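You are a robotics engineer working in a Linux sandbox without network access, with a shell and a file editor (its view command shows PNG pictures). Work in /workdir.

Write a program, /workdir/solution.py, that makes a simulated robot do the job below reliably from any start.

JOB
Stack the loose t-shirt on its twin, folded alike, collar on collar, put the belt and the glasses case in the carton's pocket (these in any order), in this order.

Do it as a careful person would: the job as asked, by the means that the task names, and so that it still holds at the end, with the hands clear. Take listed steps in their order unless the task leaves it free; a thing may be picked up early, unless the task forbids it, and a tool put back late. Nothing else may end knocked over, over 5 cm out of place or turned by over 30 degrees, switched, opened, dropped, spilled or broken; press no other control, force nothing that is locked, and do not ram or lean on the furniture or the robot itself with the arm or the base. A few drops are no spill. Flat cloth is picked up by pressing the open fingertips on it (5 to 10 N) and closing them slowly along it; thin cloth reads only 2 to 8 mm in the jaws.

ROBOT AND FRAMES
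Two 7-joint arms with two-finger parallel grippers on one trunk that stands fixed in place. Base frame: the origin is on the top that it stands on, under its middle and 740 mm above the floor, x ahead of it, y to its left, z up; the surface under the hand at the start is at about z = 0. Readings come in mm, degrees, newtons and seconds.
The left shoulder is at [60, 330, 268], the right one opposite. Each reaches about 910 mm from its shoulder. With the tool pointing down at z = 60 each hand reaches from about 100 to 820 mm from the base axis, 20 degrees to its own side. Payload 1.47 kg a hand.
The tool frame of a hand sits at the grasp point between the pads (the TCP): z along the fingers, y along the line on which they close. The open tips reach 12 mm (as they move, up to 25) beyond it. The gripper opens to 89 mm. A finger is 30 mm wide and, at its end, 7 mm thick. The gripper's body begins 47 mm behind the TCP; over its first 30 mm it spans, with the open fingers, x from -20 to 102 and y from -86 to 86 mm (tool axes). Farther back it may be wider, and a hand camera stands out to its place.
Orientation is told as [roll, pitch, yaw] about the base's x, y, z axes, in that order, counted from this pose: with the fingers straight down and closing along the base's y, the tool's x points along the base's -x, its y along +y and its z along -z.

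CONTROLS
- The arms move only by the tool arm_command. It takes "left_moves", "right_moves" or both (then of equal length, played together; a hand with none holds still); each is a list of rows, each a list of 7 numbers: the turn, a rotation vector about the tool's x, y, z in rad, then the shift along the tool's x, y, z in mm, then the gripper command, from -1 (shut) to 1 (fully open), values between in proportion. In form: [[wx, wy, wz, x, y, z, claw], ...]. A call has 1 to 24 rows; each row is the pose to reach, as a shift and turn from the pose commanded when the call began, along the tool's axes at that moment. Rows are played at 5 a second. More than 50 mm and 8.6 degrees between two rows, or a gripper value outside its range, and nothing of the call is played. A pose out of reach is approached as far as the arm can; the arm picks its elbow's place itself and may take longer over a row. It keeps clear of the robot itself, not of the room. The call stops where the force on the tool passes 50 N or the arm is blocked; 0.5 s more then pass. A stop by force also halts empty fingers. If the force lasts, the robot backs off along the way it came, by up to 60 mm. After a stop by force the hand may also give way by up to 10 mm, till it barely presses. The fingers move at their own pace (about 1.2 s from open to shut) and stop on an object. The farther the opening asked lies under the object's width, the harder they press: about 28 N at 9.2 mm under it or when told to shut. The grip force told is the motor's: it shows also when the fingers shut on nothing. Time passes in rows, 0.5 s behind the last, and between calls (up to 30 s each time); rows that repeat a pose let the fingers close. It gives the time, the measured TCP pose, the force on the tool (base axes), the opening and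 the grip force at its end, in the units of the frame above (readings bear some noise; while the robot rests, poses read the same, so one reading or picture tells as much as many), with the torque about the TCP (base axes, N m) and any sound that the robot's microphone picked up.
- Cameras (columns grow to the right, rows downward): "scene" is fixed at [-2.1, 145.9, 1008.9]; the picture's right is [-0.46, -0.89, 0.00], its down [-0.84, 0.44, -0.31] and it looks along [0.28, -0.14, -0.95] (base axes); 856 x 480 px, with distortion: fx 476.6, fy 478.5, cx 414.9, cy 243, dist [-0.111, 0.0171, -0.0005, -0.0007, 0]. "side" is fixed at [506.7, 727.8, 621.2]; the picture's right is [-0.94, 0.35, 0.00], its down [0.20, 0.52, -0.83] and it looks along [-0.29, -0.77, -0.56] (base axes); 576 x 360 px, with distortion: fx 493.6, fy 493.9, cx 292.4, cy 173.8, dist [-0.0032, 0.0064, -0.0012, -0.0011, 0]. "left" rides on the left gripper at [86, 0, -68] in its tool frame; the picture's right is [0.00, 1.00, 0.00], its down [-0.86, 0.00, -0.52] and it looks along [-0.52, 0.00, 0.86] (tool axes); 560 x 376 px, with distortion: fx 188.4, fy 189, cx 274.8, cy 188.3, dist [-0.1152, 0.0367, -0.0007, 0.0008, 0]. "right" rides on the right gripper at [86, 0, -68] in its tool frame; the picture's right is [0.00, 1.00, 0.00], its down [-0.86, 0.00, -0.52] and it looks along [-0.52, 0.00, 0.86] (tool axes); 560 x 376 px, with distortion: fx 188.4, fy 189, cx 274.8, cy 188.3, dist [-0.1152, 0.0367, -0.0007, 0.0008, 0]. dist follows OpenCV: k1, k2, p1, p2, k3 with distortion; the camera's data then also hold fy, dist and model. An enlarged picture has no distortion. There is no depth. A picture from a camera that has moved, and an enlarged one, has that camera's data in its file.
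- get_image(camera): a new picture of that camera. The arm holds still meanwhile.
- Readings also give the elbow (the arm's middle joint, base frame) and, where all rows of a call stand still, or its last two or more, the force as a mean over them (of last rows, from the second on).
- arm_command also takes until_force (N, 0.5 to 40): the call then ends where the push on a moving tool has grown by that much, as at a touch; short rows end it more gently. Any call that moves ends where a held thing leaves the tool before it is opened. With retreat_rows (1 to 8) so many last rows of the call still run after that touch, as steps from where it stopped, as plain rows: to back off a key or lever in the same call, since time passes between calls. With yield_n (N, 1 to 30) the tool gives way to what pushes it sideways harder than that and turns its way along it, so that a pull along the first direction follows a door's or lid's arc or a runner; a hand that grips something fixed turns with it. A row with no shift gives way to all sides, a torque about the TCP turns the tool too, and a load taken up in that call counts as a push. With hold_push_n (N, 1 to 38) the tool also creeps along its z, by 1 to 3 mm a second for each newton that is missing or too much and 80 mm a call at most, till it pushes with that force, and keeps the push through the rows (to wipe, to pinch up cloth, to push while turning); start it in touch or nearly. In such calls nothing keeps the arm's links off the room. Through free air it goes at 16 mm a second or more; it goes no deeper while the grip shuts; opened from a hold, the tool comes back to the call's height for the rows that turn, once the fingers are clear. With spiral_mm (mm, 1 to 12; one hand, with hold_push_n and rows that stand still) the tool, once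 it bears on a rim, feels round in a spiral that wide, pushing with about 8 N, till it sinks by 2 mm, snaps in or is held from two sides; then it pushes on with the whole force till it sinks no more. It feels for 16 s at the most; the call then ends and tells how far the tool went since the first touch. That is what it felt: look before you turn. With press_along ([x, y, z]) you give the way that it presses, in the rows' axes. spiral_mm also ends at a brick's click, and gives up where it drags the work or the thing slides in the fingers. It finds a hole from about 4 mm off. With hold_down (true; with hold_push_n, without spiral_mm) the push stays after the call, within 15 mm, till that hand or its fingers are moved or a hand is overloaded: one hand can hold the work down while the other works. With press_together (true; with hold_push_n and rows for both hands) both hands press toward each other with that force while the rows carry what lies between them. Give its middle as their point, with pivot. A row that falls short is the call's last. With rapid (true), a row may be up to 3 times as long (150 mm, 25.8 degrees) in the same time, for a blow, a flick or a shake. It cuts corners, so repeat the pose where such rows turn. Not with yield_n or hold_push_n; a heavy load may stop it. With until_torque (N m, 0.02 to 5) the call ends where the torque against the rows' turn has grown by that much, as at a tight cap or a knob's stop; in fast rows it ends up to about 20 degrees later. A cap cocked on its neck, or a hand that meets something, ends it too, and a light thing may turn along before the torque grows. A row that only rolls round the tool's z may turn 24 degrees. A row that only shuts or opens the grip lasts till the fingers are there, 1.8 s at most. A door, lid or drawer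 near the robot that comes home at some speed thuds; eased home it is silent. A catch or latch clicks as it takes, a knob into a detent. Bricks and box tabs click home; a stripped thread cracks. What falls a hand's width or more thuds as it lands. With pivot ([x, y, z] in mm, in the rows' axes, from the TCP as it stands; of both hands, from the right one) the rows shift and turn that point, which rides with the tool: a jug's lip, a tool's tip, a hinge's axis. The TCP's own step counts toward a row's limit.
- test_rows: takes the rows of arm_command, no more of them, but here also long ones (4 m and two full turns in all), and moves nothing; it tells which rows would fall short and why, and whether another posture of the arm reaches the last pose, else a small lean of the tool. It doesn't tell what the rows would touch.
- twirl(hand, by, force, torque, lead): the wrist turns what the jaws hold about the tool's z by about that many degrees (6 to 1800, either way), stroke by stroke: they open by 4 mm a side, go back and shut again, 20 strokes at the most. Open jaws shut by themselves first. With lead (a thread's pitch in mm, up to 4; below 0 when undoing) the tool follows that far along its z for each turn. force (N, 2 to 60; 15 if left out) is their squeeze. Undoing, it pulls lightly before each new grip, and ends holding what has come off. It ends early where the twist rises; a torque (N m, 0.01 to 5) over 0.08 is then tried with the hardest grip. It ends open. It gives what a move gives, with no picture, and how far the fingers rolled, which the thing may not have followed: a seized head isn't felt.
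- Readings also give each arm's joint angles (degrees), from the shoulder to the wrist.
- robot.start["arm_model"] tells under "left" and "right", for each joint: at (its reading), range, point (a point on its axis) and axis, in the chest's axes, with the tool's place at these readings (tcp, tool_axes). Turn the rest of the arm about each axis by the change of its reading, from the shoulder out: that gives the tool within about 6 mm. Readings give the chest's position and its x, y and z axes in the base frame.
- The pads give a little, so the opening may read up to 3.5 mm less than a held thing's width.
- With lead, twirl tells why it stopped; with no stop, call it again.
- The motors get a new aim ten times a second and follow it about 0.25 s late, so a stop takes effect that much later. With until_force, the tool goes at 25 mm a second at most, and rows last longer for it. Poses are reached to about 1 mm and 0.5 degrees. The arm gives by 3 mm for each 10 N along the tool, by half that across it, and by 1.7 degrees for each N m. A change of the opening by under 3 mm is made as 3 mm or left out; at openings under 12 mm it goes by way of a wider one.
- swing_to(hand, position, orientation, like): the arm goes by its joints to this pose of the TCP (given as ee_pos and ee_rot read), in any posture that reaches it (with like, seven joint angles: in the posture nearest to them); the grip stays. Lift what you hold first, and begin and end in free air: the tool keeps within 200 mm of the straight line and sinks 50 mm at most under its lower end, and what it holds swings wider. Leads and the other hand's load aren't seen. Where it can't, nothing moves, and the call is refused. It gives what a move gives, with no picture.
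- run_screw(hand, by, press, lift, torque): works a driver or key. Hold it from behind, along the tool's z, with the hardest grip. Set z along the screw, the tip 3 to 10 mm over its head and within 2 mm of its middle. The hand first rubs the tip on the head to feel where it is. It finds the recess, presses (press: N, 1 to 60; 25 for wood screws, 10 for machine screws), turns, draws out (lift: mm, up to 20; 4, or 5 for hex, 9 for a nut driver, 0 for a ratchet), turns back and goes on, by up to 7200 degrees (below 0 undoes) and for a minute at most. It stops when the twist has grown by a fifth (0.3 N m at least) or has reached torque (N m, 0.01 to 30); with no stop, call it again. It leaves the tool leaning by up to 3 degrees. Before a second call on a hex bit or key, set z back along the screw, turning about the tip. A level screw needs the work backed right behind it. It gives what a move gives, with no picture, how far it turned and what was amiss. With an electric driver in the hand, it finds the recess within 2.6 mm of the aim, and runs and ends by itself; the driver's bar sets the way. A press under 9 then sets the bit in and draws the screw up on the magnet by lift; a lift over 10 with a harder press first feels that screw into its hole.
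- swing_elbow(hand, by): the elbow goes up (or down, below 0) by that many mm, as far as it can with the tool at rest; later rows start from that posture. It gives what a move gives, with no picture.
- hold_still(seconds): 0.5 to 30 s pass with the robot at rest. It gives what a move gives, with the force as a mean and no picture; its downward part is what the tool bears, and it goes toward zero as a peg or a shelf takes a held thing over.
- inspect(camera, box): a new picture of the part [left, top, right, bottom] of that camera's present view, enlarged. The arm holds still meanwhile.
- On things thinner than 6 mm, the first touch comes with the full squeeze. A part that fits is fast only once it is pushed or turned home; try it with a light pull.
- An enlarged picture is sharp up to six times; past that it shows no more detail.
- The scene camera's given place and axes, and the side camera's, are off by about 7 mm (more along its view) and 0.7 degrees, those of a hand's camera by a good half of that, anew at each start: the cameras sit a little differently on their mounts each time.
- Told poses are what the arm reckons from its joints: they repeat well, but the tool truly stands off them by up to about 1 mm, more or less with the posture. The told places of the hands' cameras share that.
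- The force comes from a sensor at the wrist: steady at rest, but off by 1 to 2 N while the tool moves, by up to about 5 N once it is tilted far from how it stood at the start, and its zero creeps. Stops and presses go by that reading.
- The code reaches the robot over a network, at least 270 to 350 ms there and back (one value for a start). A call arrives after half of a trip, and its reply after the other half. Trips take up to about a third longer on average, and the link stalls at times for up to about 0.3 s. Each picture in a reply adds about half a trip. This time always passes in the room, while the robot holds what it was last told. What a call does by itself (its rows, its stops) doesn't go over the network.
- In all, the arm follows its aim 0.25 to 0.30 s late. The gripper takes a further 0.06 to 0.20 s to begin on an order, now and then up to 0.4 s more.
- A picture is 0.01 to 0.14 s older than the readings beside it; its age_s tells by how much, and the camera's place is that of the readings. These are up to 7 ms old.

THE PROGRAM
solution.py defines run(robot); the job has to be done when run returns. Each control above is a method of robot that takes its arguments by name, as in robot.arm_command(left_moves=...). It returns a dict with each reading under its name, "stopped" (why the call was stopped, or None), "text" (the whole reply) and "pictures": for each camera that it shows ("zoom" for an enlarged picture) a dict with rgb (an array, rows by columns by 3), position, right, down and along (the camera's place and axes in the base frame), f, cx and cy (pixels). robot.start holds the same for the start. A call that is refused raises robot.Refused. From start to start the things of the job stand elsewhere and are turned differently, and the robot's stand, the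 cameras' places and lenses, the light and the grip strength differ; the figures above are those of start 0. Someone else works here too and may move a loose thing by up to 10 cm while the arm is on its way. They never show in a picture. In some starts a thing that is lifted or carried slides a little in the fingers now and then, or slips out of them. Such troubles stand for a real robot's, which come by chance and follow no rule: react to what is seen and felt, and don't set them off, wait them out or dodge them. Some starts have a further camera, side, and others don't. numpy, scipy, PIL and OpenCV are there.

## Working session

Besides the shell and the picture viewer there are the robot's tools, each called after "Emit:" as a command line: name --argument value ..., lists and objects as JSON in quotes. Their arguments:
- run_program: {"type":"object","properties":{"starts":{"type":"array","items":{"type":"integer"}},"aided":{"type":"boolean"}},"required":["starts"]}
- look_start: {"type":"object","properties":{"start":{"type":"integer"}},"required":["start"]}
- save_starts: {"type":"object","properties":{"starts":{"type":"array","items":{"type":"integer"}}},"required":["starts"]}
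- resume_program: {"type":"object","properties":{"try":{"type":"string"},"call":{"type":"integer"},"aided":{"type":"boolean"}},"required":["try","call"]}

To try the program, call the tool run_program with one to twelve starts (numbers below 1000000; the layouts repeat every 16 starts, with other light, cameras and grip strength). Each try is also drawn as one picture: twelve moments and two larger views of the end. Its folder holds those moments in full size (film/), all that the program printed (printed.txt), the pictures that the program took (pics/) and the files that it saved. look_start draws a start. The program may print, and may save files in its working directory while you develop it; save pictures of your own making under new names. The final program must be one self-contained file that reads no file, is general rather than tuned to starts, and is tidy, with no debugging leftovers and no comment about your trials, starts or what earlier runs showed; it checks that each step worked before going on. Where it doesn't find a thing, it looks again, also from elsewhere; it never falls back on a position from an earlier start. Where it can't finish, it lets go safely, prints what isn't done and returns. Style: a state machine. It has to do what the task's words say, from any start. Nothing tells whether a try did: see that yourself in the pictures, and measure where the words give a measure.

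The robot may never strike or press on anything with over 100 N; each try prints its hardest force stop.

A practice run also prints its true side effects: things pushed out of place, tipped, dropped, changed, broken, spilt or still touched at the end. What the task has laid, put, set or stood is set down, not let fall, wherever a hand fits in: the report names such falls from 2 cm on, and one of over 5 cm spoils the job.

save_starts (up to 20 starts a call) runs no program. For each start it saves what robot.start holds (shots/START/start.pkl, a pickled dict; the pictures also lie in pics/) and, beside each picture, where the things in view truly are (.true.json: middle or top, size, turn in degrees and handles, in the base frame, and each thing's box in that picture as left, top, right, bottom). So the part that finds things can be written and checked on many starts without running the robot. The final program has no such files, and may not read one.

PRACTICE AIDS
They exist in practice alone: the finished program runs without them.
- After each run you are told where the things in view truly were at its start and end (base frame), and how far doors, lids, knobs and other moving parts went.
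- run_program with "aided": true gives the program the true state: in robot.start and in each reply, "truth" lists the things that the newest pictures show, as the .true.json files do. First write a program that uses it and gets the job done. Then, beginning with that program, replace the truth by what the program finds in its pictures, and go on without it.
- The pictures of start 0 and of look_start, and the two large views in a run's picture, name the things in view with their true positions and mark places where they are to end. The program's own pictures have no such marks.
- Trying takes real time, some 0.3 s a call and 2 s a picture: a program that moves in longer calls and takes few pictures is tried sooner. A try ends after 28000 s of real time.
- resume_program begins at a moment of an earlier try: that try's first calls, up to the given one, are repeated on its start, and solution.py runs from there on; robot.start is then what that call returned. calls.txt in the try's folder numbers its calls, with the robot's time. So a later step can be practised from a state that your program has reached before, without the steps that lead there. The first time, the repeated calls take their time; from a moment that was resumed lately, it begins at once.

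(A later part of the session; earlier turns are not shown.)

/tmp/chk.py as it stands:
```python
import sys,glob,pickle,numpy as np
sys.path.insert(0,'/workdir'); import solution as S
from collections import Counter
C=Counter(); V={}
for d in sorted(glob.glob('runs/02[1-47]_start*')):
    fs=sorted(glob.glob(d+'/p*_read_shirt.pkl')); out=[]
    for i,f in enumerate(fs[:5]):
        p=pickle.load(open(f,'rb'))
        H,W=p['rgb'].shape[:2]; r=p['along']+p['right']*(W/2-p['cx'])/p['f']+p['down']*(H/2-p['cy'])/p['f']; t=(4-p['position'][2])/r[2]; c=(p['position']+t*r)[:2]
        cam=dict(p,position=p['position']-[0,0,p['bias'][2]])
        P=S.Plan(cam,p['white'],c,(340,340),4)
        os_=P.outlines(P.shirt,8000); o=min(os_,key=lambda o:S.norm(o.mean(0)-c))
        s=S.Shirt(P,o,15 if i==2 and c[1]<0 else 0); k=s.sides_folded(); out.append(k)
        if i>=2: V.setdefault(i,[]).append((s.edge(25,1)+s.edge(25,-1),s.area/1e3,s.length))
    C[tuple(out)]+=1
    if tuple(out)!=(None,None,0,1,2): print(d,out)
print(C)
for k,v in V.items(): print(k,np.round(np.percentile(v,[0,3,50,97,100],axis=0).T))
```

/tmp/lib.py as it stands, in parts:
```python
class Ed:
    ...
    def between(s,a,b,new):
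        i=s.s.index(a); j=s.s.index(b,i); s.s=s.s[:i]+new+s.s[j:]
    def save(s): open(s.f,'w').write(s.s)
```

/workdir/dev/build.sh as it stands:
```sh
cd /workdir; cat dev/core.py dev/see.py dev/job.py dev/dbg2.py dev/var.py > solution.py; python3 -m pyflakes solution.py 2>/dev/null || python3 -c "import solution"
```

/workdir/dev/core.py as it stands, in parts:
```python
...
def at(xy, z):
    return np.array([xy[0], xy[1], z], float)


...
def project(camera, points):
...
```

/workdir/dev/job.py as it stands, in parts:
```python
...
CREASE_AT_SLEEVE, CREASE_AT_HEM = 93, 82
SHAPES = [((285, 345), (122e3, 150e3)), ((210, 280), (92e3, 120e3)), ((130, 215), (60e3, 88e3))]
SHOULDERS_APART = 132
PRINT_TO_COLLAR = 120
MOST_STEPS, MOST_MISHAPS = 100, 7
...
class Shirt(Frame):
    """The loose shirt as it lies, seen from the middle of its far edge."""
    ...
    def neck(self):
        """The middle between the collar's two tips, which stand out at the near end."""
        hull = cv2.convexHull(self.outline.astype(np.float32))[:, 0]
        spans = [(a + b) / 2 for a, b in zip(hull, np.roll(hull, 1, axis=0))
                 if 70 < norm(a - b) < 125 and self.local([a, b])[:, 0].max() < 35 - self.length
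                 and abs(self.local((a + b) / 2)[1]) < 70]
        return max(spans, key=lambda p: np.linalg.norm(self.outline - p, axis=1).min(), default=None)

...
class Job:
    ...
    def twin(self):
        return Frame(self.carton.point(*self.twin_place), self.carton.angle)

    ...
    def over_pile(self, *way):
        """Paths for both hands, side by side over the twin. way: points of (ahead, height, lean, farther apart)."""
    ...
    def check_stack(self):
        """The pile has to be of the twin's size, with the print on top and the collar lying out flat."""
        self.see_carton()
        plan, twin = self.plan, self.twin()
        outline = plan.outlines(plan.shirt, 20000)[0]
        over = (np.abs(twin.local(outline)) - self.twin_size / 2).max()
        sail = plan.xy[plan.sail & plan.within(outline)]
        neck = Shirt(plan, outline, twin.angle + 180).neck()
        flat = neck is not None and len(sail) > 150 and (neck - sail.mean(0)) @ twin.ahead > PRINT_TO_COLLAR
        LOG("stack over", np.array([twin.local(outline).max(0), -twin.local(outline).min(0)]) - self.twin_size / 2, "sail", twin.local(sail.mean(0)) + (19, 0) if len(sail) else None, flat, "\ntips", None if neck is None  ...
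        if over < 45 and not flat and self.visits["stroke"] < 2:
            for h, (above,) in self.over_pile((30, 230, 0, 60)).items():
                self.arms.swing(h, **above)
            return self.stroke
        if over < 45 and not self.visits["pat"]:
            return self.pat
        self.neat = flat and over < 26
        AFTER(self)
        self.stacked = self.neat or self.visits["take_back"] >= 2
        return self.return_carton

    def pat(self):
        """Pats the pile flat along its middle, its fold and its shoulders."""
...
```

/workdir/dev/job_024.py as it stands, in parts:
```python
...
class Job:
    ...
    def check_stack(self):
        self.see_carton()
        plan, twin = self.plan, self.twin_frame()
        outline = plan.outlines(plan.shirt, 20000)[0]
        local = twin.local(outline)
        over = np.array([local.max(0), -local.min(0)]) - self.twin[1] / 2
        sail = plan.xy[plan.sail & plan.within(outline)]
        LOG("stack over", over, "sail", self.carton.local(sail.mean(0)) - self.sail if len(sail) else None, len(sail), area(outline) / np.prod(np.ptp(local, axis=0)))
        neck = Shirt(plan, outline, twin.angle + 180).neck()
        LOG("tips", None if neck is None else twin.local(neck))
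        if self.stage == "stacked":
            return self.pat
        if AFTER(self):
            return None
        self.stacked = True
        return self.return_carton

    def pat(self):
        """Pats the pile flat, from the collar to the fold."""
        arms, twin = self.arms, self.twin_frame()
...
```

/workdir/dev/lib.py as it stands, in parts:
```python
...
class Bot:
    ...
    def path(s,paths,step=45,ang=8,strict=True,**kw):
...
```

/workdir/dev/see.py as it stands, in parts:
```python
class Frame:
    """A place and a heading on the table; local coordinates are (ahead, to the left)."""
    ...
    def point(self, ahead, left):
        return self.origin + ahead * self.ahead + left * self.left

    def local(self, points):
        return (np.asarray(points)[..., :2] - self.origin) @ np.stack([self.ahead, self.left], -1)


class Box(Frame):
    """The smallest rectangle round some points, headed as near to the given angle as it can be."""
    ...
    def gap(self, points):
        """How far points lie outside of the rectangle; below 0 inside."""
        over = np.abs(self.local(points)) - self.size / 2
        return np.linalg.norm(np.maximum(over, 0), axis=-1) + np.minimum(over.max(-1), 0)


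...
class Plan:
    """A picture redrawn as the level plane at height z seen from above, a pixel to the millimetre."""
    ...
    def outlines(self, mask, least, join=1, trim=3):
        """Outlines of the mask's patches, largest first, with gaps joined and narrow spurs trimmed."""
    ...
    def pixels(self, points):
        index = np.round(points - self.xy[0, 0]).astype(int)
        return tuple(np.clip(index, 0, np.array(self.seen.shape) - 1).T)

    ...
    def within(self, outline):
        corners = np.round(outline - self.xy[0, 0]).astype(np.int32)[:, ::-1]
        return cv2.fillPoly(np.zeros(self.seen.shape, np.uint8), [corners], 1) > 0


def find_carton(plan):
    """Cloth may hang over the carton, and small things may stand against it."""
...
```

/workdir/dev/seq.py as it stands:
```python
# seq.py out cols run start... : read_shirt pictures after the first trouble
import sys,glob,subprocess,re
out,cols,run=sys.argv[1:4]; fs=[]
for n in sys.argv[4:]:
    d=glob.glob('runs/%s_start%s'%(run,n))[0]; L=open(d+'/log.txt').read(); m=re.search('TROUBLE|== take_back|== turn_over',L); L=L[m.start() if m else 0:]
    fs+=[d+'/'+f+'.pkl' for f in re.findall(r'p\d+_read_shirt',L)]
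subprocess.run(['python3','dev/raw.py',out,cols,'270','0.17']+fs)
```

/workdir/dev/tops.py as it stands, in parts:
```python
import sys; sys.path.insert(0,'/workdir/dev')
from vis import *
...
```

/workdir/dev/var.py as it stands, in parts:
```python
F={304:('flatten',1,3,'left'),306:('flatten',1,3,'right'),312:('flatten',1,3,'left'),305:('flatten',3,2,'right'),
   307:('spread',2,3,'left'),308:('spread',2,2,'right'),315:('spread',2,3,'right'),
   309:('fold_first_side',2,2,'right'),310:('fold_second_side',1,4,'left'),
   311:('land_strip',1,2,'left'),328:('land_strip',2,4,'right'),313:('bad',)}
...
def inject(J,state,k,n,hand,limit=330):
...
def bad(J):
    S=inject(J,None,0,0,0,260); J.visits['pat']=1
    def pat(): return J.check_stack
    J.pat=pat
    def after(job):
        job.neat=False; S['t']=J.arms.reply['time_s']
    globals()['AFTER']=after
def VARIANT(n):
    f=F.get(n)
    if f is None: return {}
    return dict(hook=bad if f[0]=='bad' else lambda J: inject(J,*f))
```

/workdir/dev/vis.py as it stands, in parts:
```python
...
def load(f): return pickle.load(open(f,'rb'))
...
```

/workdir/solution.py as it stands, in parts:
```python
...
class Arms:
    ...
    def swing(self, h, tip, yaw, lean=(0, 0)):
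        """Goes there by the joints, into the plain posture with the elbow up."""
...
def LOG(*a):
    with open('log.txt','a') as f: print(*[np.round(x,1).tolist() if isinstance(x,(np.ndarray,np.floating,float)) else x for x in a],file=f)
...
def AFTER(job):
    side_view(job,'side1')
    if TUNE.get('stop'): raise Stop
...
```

View /tmp/a.png

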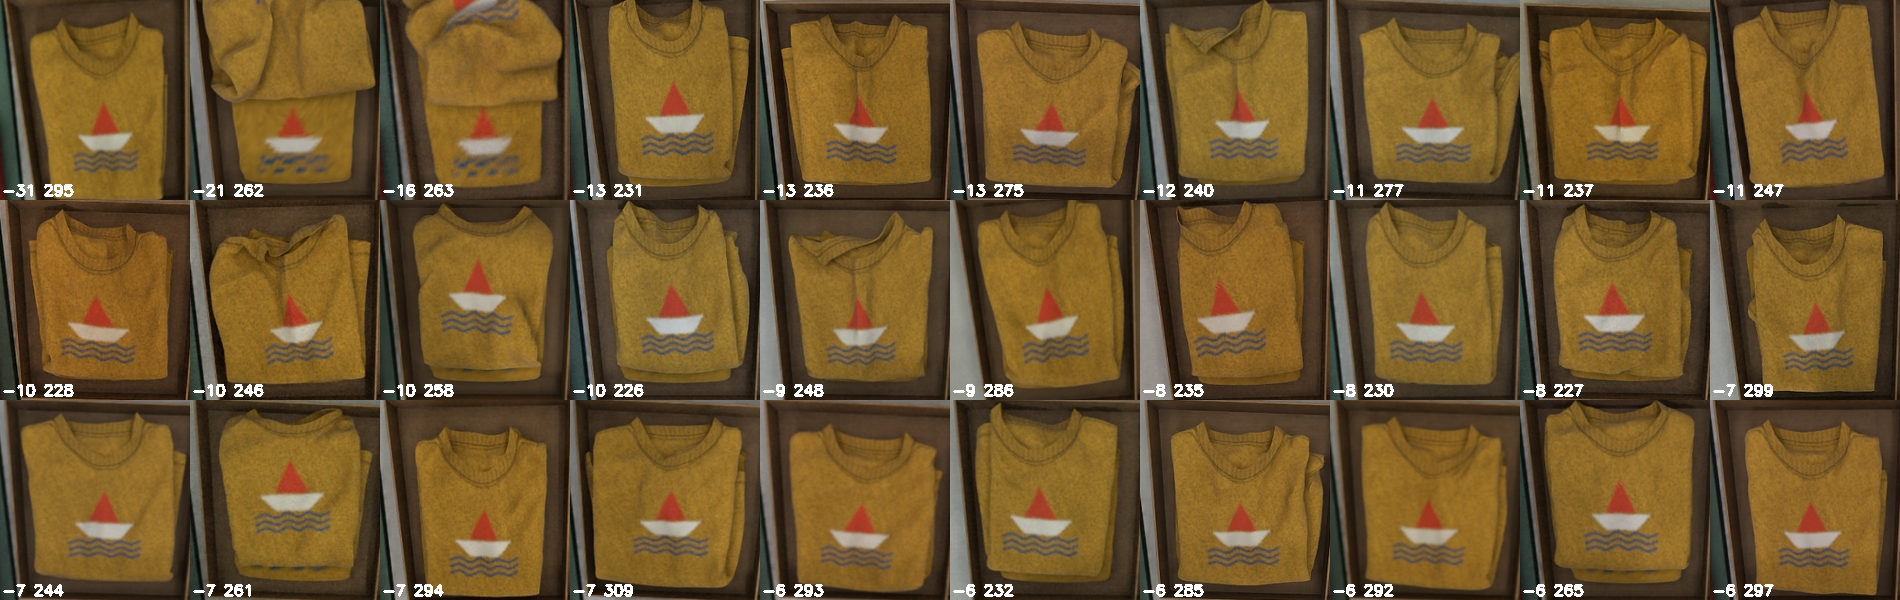

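```bash
cd /workdir; cat > /tmp/chk4.py <<'E'
import sys,glob,pickle,numpy as np,cv2
sys.path.insert(0,'/workdir'); import solution as S
ims=[]
for f in [sorted(glob.glob('runs/%s/p*_%s.pkl'%(d,k)))[-1] for d,k in (('027_start295','check_stack'),('027_start295','calibrate'),('027_start291','check_stack'),('028_start309','check_stack'))]:
        p=pickle.load(open(f,'rb'))
        H,W=p['rgb'].shape[:2]; r=p['along']+p['right']*(W/2-p['cx'])/p['f']+p['down']*(H/2-p['cy'])/p['f']; t=(45-p['position'][2])/r[2]; c=(p['position']+t*r)[:2]
        cam=dict(p,position=p['position']-[0,0,p['bias'][2]])
        P=S.Plan(cam,p['white'],c,(215,235),45); o=P.outlines(P.shirt,20000)[0]
        px=S.project(cam,np.insert(P.xy.reshape(-1,2),2,45,axis=1)).astype(np.float32).reshape(P.xy.shape); rgb=cv2.remap(p['rgb'],px,None,1)
        r,g,b=np.moveaxis(cv2.GaussianBlur(rgb.astype(np.float32),(0,0),1)/p['white'],-1,0); yel=(g-b)/(g+b+.02)
        im=np.clip(rgb[...,::-1]*1.5,0,255).astype(np.uint8); im[P.pixels(o)]=(255,0,0)
        ims.append(np.vstack([im[::-1,::-1],cv2.applyColorMap(np.clip(yel*400,0,255).astype(np.uint8),cv2.COLORMAP_JET)[::-1,::-1]])); print(p['white'],np.percentile(yel[P.within(o)],[1,5,50]),np.percentile(P.light[P.within(o)],[1,5,50]))
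cv2.imwrite('/tmp/a.png',np.hstack(ims))
E
python3 /tmp/chk4.py
```

```text
[106.06922 109.53235 103.41338] [0.02747321 0.13507415 0.45719469] [0.09321131 0.34251976 0.53798777]
[106.06922 109.53235 103.41338] [0.02491614 0.10514905 0.51443458] [0.35669902 0.42471519 0.53373873]
[133.87201 137.34953 135.05956] [0.03629065 0.12501976 0.43502545] [0.34056879 0.42242848 0.54304391]
[114.11559 115.91247 112.61994] [0.02672291 0.12733127 0.43926397] [0.13445525 0.4232815  0.55801725]
```

View /tmp/a.png

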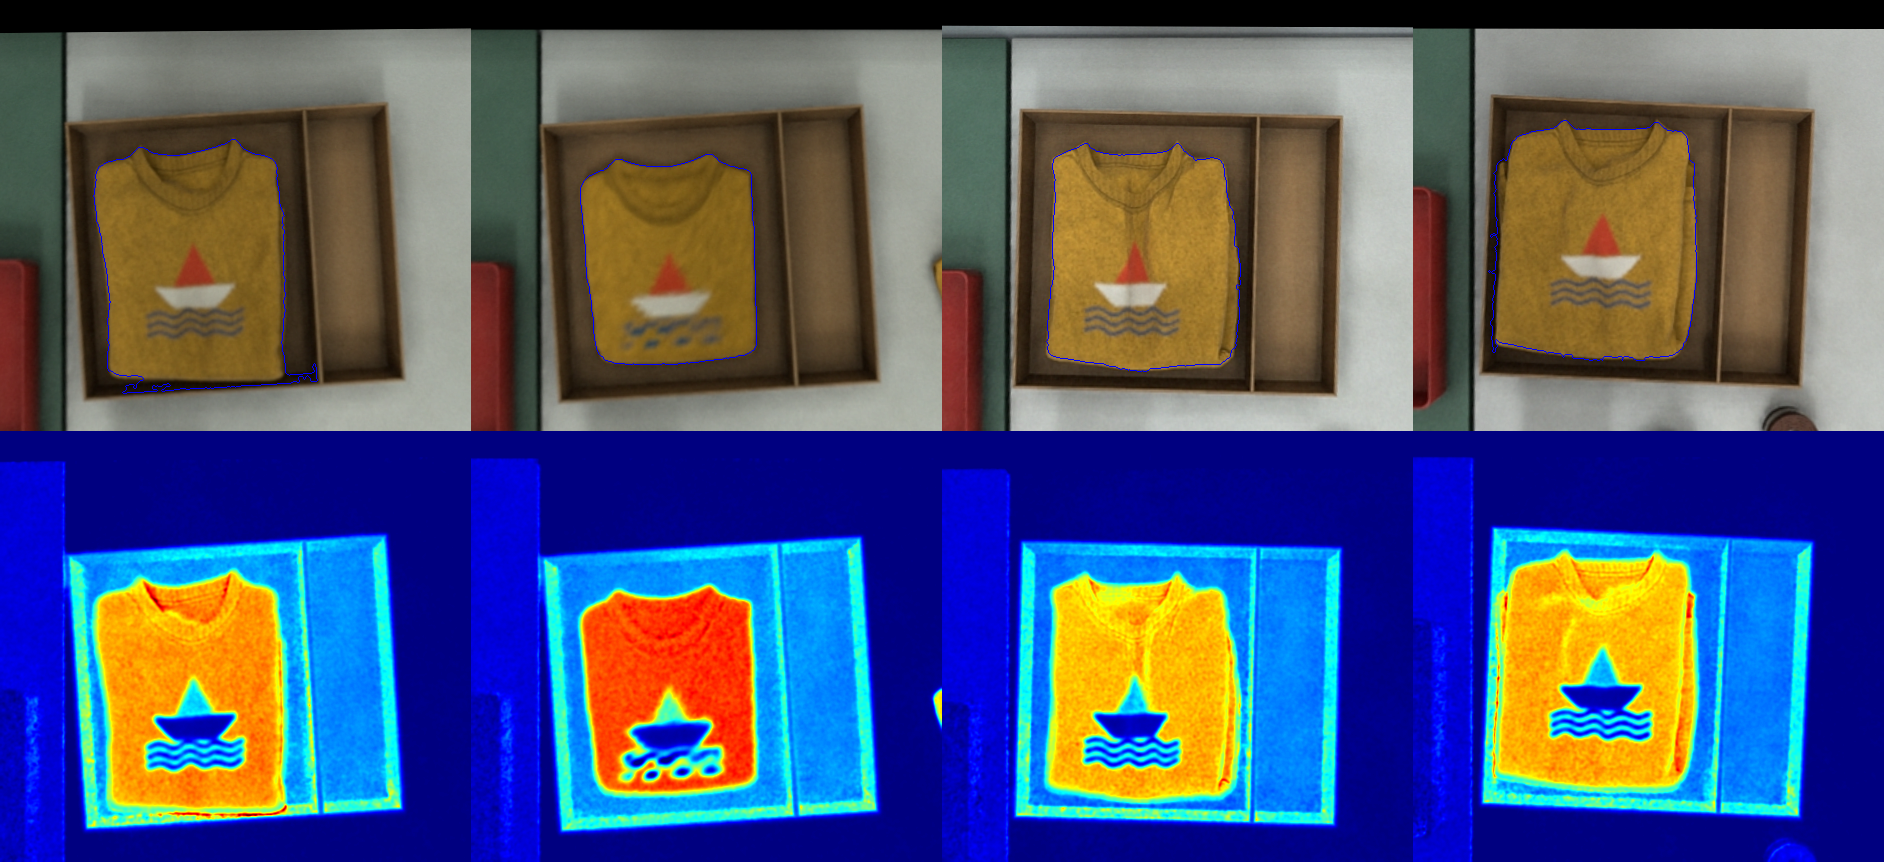

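```bash
cd /workdir; sed -i 's/self.shirt = (yellow > 0.3) \& (red > 0) \& (red < 0.3)/self.shirt = (yellow > 0.3) \& (red > 0) \& (red < 0.3) \& (self.light > 0.18)/' dev/see.py; sh dev/build.sh; cat > dev/pile.py <<'E'
# pile.py RUN : last pile against the twin
import sys,glob,pickle,numpy as np,cv2
sys.path.insert(0,'/workdir'); import solution as S
def plan(f,bias):
    p=pickle.load(open(f,'rb'))
    H,W=p['rgb'].shape[:2]; r=p['along']+p['right']*(W/2-p['cx'])/p['f']+p['down']*(H/2-p['cy'])/p['f']; t=(45-p['position'][2])/r[2]; c=(p['position']+t*r)[:2]
    return S.Plan(dict(p,position=p['position']-S.at(S.Frame((0,0),p['yaw']).point(*p['bias'][:2]),p['bias'][2])),p['white'],c,(215,235),45)
A=[]
for d in sorted(glob.glob('runs/%s_start*'%sys.argv[1])):
    fs=sorted(glob.glob(d+'/p*_check_stack.pkl'))
    if not fs: continue
    P=plan(sorted(glob.glob(d+'/p*_calibrate.pkl'))[-1],0); C=S.find_carton(P); o=[o for o in P.outlines(P.shirt,25000) if C.gap(o).max()<0][0]
    T=S.Box(C.origin+(o-C.origin)*460/435); tp=C.local(T.origin); ta=T.angle-C.angle
    P=plan(fs[-1],0); C=S.find_carton(P); F=S.Frame(C.point(*tp),C.angle); o=P.outlines(P.shirt,20000)[0]; L=F.local(o)
    sail=P.xy[P.sail&P.within(o)]; n=S.Shirt(P,o,C.angle+180).neck()
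    v=[*(L.max(0)-T.size/2),*(-L.min(0)-T.size/2),*(F.local(n) if n is not None else (np.nan,)*2),*F.local(sail.mean(0))]; A.append(v)
    print(d[5:],'twin',T.size.round(),'front,left,back,right',np.round(v[:4]).astype(int),'tips',np.round(v[4:6]),'sail',np.round(v[6:]),'rise',np.round(v[4]-v[6]))
print(np.nanmean(A,0).round(1),np.nanstd(A,0).round(1))
E
python3 dev/pile.py 027; python3 dev/pile.py 028;  python3 /tmp/chk.py | tail -12
```

```text
027_start288 twin [218. 182.] front,left,back,right [-2  8 12 -2] tips [106.   5.] sail [-21.   7.] rise 127.0
027_start289 twin [218. 181.] front,left,back,right [14  3  4 -5] tips [119.  -2.] sail [-2.  7.] rise 122.0
027_start290 twin [220. 181.] front,left,back,right [8 5 7 0] tips [118.  -2.] sail [-5.  3.] rise 123.0
027_start291 twin [219. 182.] front,left,back,right [ 4 -5  6 15] tips [112.   7.] sail [-13.  -0.] rise 125.0
027_start292 twin [219. 182.] front,left,back,right [12  4  4  6] tips [118.   1.] sail [-7.  6.] rise 125.0
027_start293 twin [220. 182.] front,left,back,right [ 5  1 12  8] tips [111.  -6.] sail [-13.   3.] rise 123.0
027_start294 twin [220. 183.] front,left,back,right [-3 -3 13  0] tips [106.  -4.] sail [-23.  -2.] rise 129.0
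027_start295 twin [220. 183.] front,left,back,right [ 6  3 18  3] tips [115.  -0.] sail [-13.  -1.] rise 128.0
027_start297 twin [218. 182.] front,left,back,right [ 7 -6 12 10] tips [115.   4.] sail [-11.   3.] rise 126.0
027_start298 twin [219. 182.] front,left,back,right [ 5 -2 10  2] tips [113.  -7.] sail [-12.   2.] rise 125.0
027_start299 twin [219. 181.] front,left,back,right [ 9 -2  3 11] tips [118.  11.] sail [-12.  -4.] rise 129.0
[  6.    0.5   9.2   4.4 113.8   0.5 -12.    2.2] [4.8 4.3 4.6 5.9 4.4 5.4 5.8 3.6]
028_start309 twin [220. 183.] front,left,back,right [15 18  6  3] tips [124.  -3.] sail [4. 2.] rise 119.0
028_start313 twin [219. 181.] front,left,back,right [ 4 -1 -4  5] tips [113.   7.] sail [-12.   5.] rise 125.0
[  9.5   8.3   0.8   4.4 118.2   1.9  -3.8   3.5] [5.5 9.4 4.8 1.  5.5 5.1 8.2 1.8]
runs/027_start296 [None, None, None, None, None]
Counter({(None, None, 0, 1, 2): 59, (None, None, None, None, None): 1})
2 [[ 71. 310. 316. 320. 325.]
 [ 43. 131. 135. 138. 142.]
 [315. 420. 431. 436. 441.]]
3 [[ 76. 228. 245. 254. 266.]
 [ 48. 101. 108. 112. 113.]
 [328. 428. 433. 440. 441.]]
4 [[ 82. 157. 170. 193. 196.]
 [ 51.  71.  74.  79.  79.]
 [336. 431. 436. 443. 443.]]
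```

```bash
cd /workdir; cat > /tmp/ed.py <<'E'
import sys; sys.path.insert(0,'/workdir/dev'); from edlib import Ed
e=Ed('dev/job.py'); rep,between=e.rep,e.between
between('''        over = (np.abs(twin.local(outline))''','''        AFTER(self)''','''        local = twin.local(outline)
        over, larger = (np.abs(local) - self.twin_size / 2).max(), (np.ptp(local, axis=0) - self.twin_size).max()
        sail = plan.xy[plan.sail & plan.within(outline)]
        neck = Shirt(plan, outline, twin.angle + 180).neck()
        curl = np.inf if neck is None or len(sail) < 150 else PRINT_TO_COLLAR - (neck - sail.mean(0)) @ twin.ahead
        LOG("stack over", np.array([local.max(0), -local.min(0)]) - self.twin_size / 2, "sail", twin.local(sail.mean(0)) + (19, 0) if len(sail) else None, curl, "\\ntips", None if neck is None else twin.local(neck))
        if over < 45 and curl > 6 and self.visits["stroke"] < 2:
            for h, (above,) in self.over_pile((30, 230, 0, 60)).items():
                self.arms.swing(h, **above)
            return self.stroke
        if over < 45 and not self.visits["pat"]:
            return self.pat
        self.neat = curl < 10 and over < 25 and larger < 32
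''')
rep('PRINT_TO_COLLAR = 120','PRINT_TO_COLLAR = 126')
rep('((210, 280), (92e3, 120e3))','((210, 266), (92e3, 120e3))')
e.save()
e=Ed('dev/var.py')
e.between('F={','STARTS=','''F={324:('spread',2,2,'right'),323:('spread',2,3,'left'),329:('bad',),331:('bad',),344:('land_strip',2,4,'right'),326:('fold_second_side',1,4,'left'),
   330:('flip',),337:('flip',),332:('moved',1,(-40,60)),333:('moved',2,(-60,-50)),334:('moved',3,(30,60)),335:('moved',5,(-50,-50))}
''')
e.between('def VARIANT','    f=F.get(n)','''def flip(J):
    S=inject(J,None,0,0,0,420); rs=J.read_shirt
    def read_shirt():
        nx=rs()
        if S['t'] is None and nx.__name__=='fold_first_side': S['t']=J.arms.reply['time_s']; return J.turn_over
        return nx
    J.read_shirt=read_shirt
def moved(J,k,d):
    S=inject(J,None,0,0,0,300); rs=J.read_shirt
    def read_shirt():
        nx=rs()
        if S['t'] is None and J.visits['read_shirt']==k:
            S['t']=J.arms.reply['time_s']; LOG('TROUBLE moved'); J.shirt.origin=J.shirt.origin+d; J.shirt.outline=J.shirt.outline+d; J.plan.xy=J.plan.xy+d
        return nx
    J.read_shirt=read_shirt
def VARIANT(n):
''')
e.rep("    return dict(hook=bad if f[0]=='bad' else lambda J: inject(J,*f))","    if f[0] in('bad','flip','moved'): return dict(hook=lambda J: globals()[f[0]](J,*f[1:]))\n    return dict(hook=lambda J: inject(J,*f))")
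e.rep("S=inject(J,None,0,0,0,260); J.visits['pat']=1\n    def pat(): return J.check_stack","S=inject(J,None,0,0,0,330)\n    def pat(): return J.check_stack")
e.save()
E
python3 /tmp/ed.py; sh dev/build.sh; for n in 324 330 332 335 329; do python3 dev/mock2.py $n >/dev/null 2>&1; grep -a '==\|TROUB\|Error\|END' /tmp/m/x_start$n/log.txt | tr '\n' ' ' | sed 's/== //g' | cut -c30-400; echo; done; python3 -c "
import solution; print(solution.STARTS)"
```

```text
ad_shirt spread TROUBLE Trouble('injected slip') recover return_carton read_shirt flatten read_shirt END fold_first_side 

ad_shirt spread read_shirt flatten read_shirt turn_over read_shirt END fold_first_side 

ad_shirt TROUBLE moved spread read_shirt flatten read_shirt END fold_first_side 

ad_shirt spread read_shirt flatten read_shirt fold_first_side read_shirt fold_second_side read_shirt TROUBLE moved fetch_carton lift_strip land_strip check_landing fold_over stroke check_stack stroke check_stack pat check_stack return_carton take_back read_shirt TROUBLE Trouble('found nothing from any lookout') recover return_carton read_shirt TROUBLE Trouble('found no

ad_shirt spread read_shirt flatten read_shirt fold_first_side read_shirt fold_second_side read_shirt fetch_carton lift_strip land_strip check_landing fold_over stroke check_stack stroke check_stack pat check_stack return_carton take_back read_shirt TROUBLE Trouble('found nothing from any lookout') recover return_carton read_shirt TROUBLE Trouble('found nothing from any

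[324, 323, 329, 331, 344, 326, 330, 337, 332, 333, 334, 335]
```

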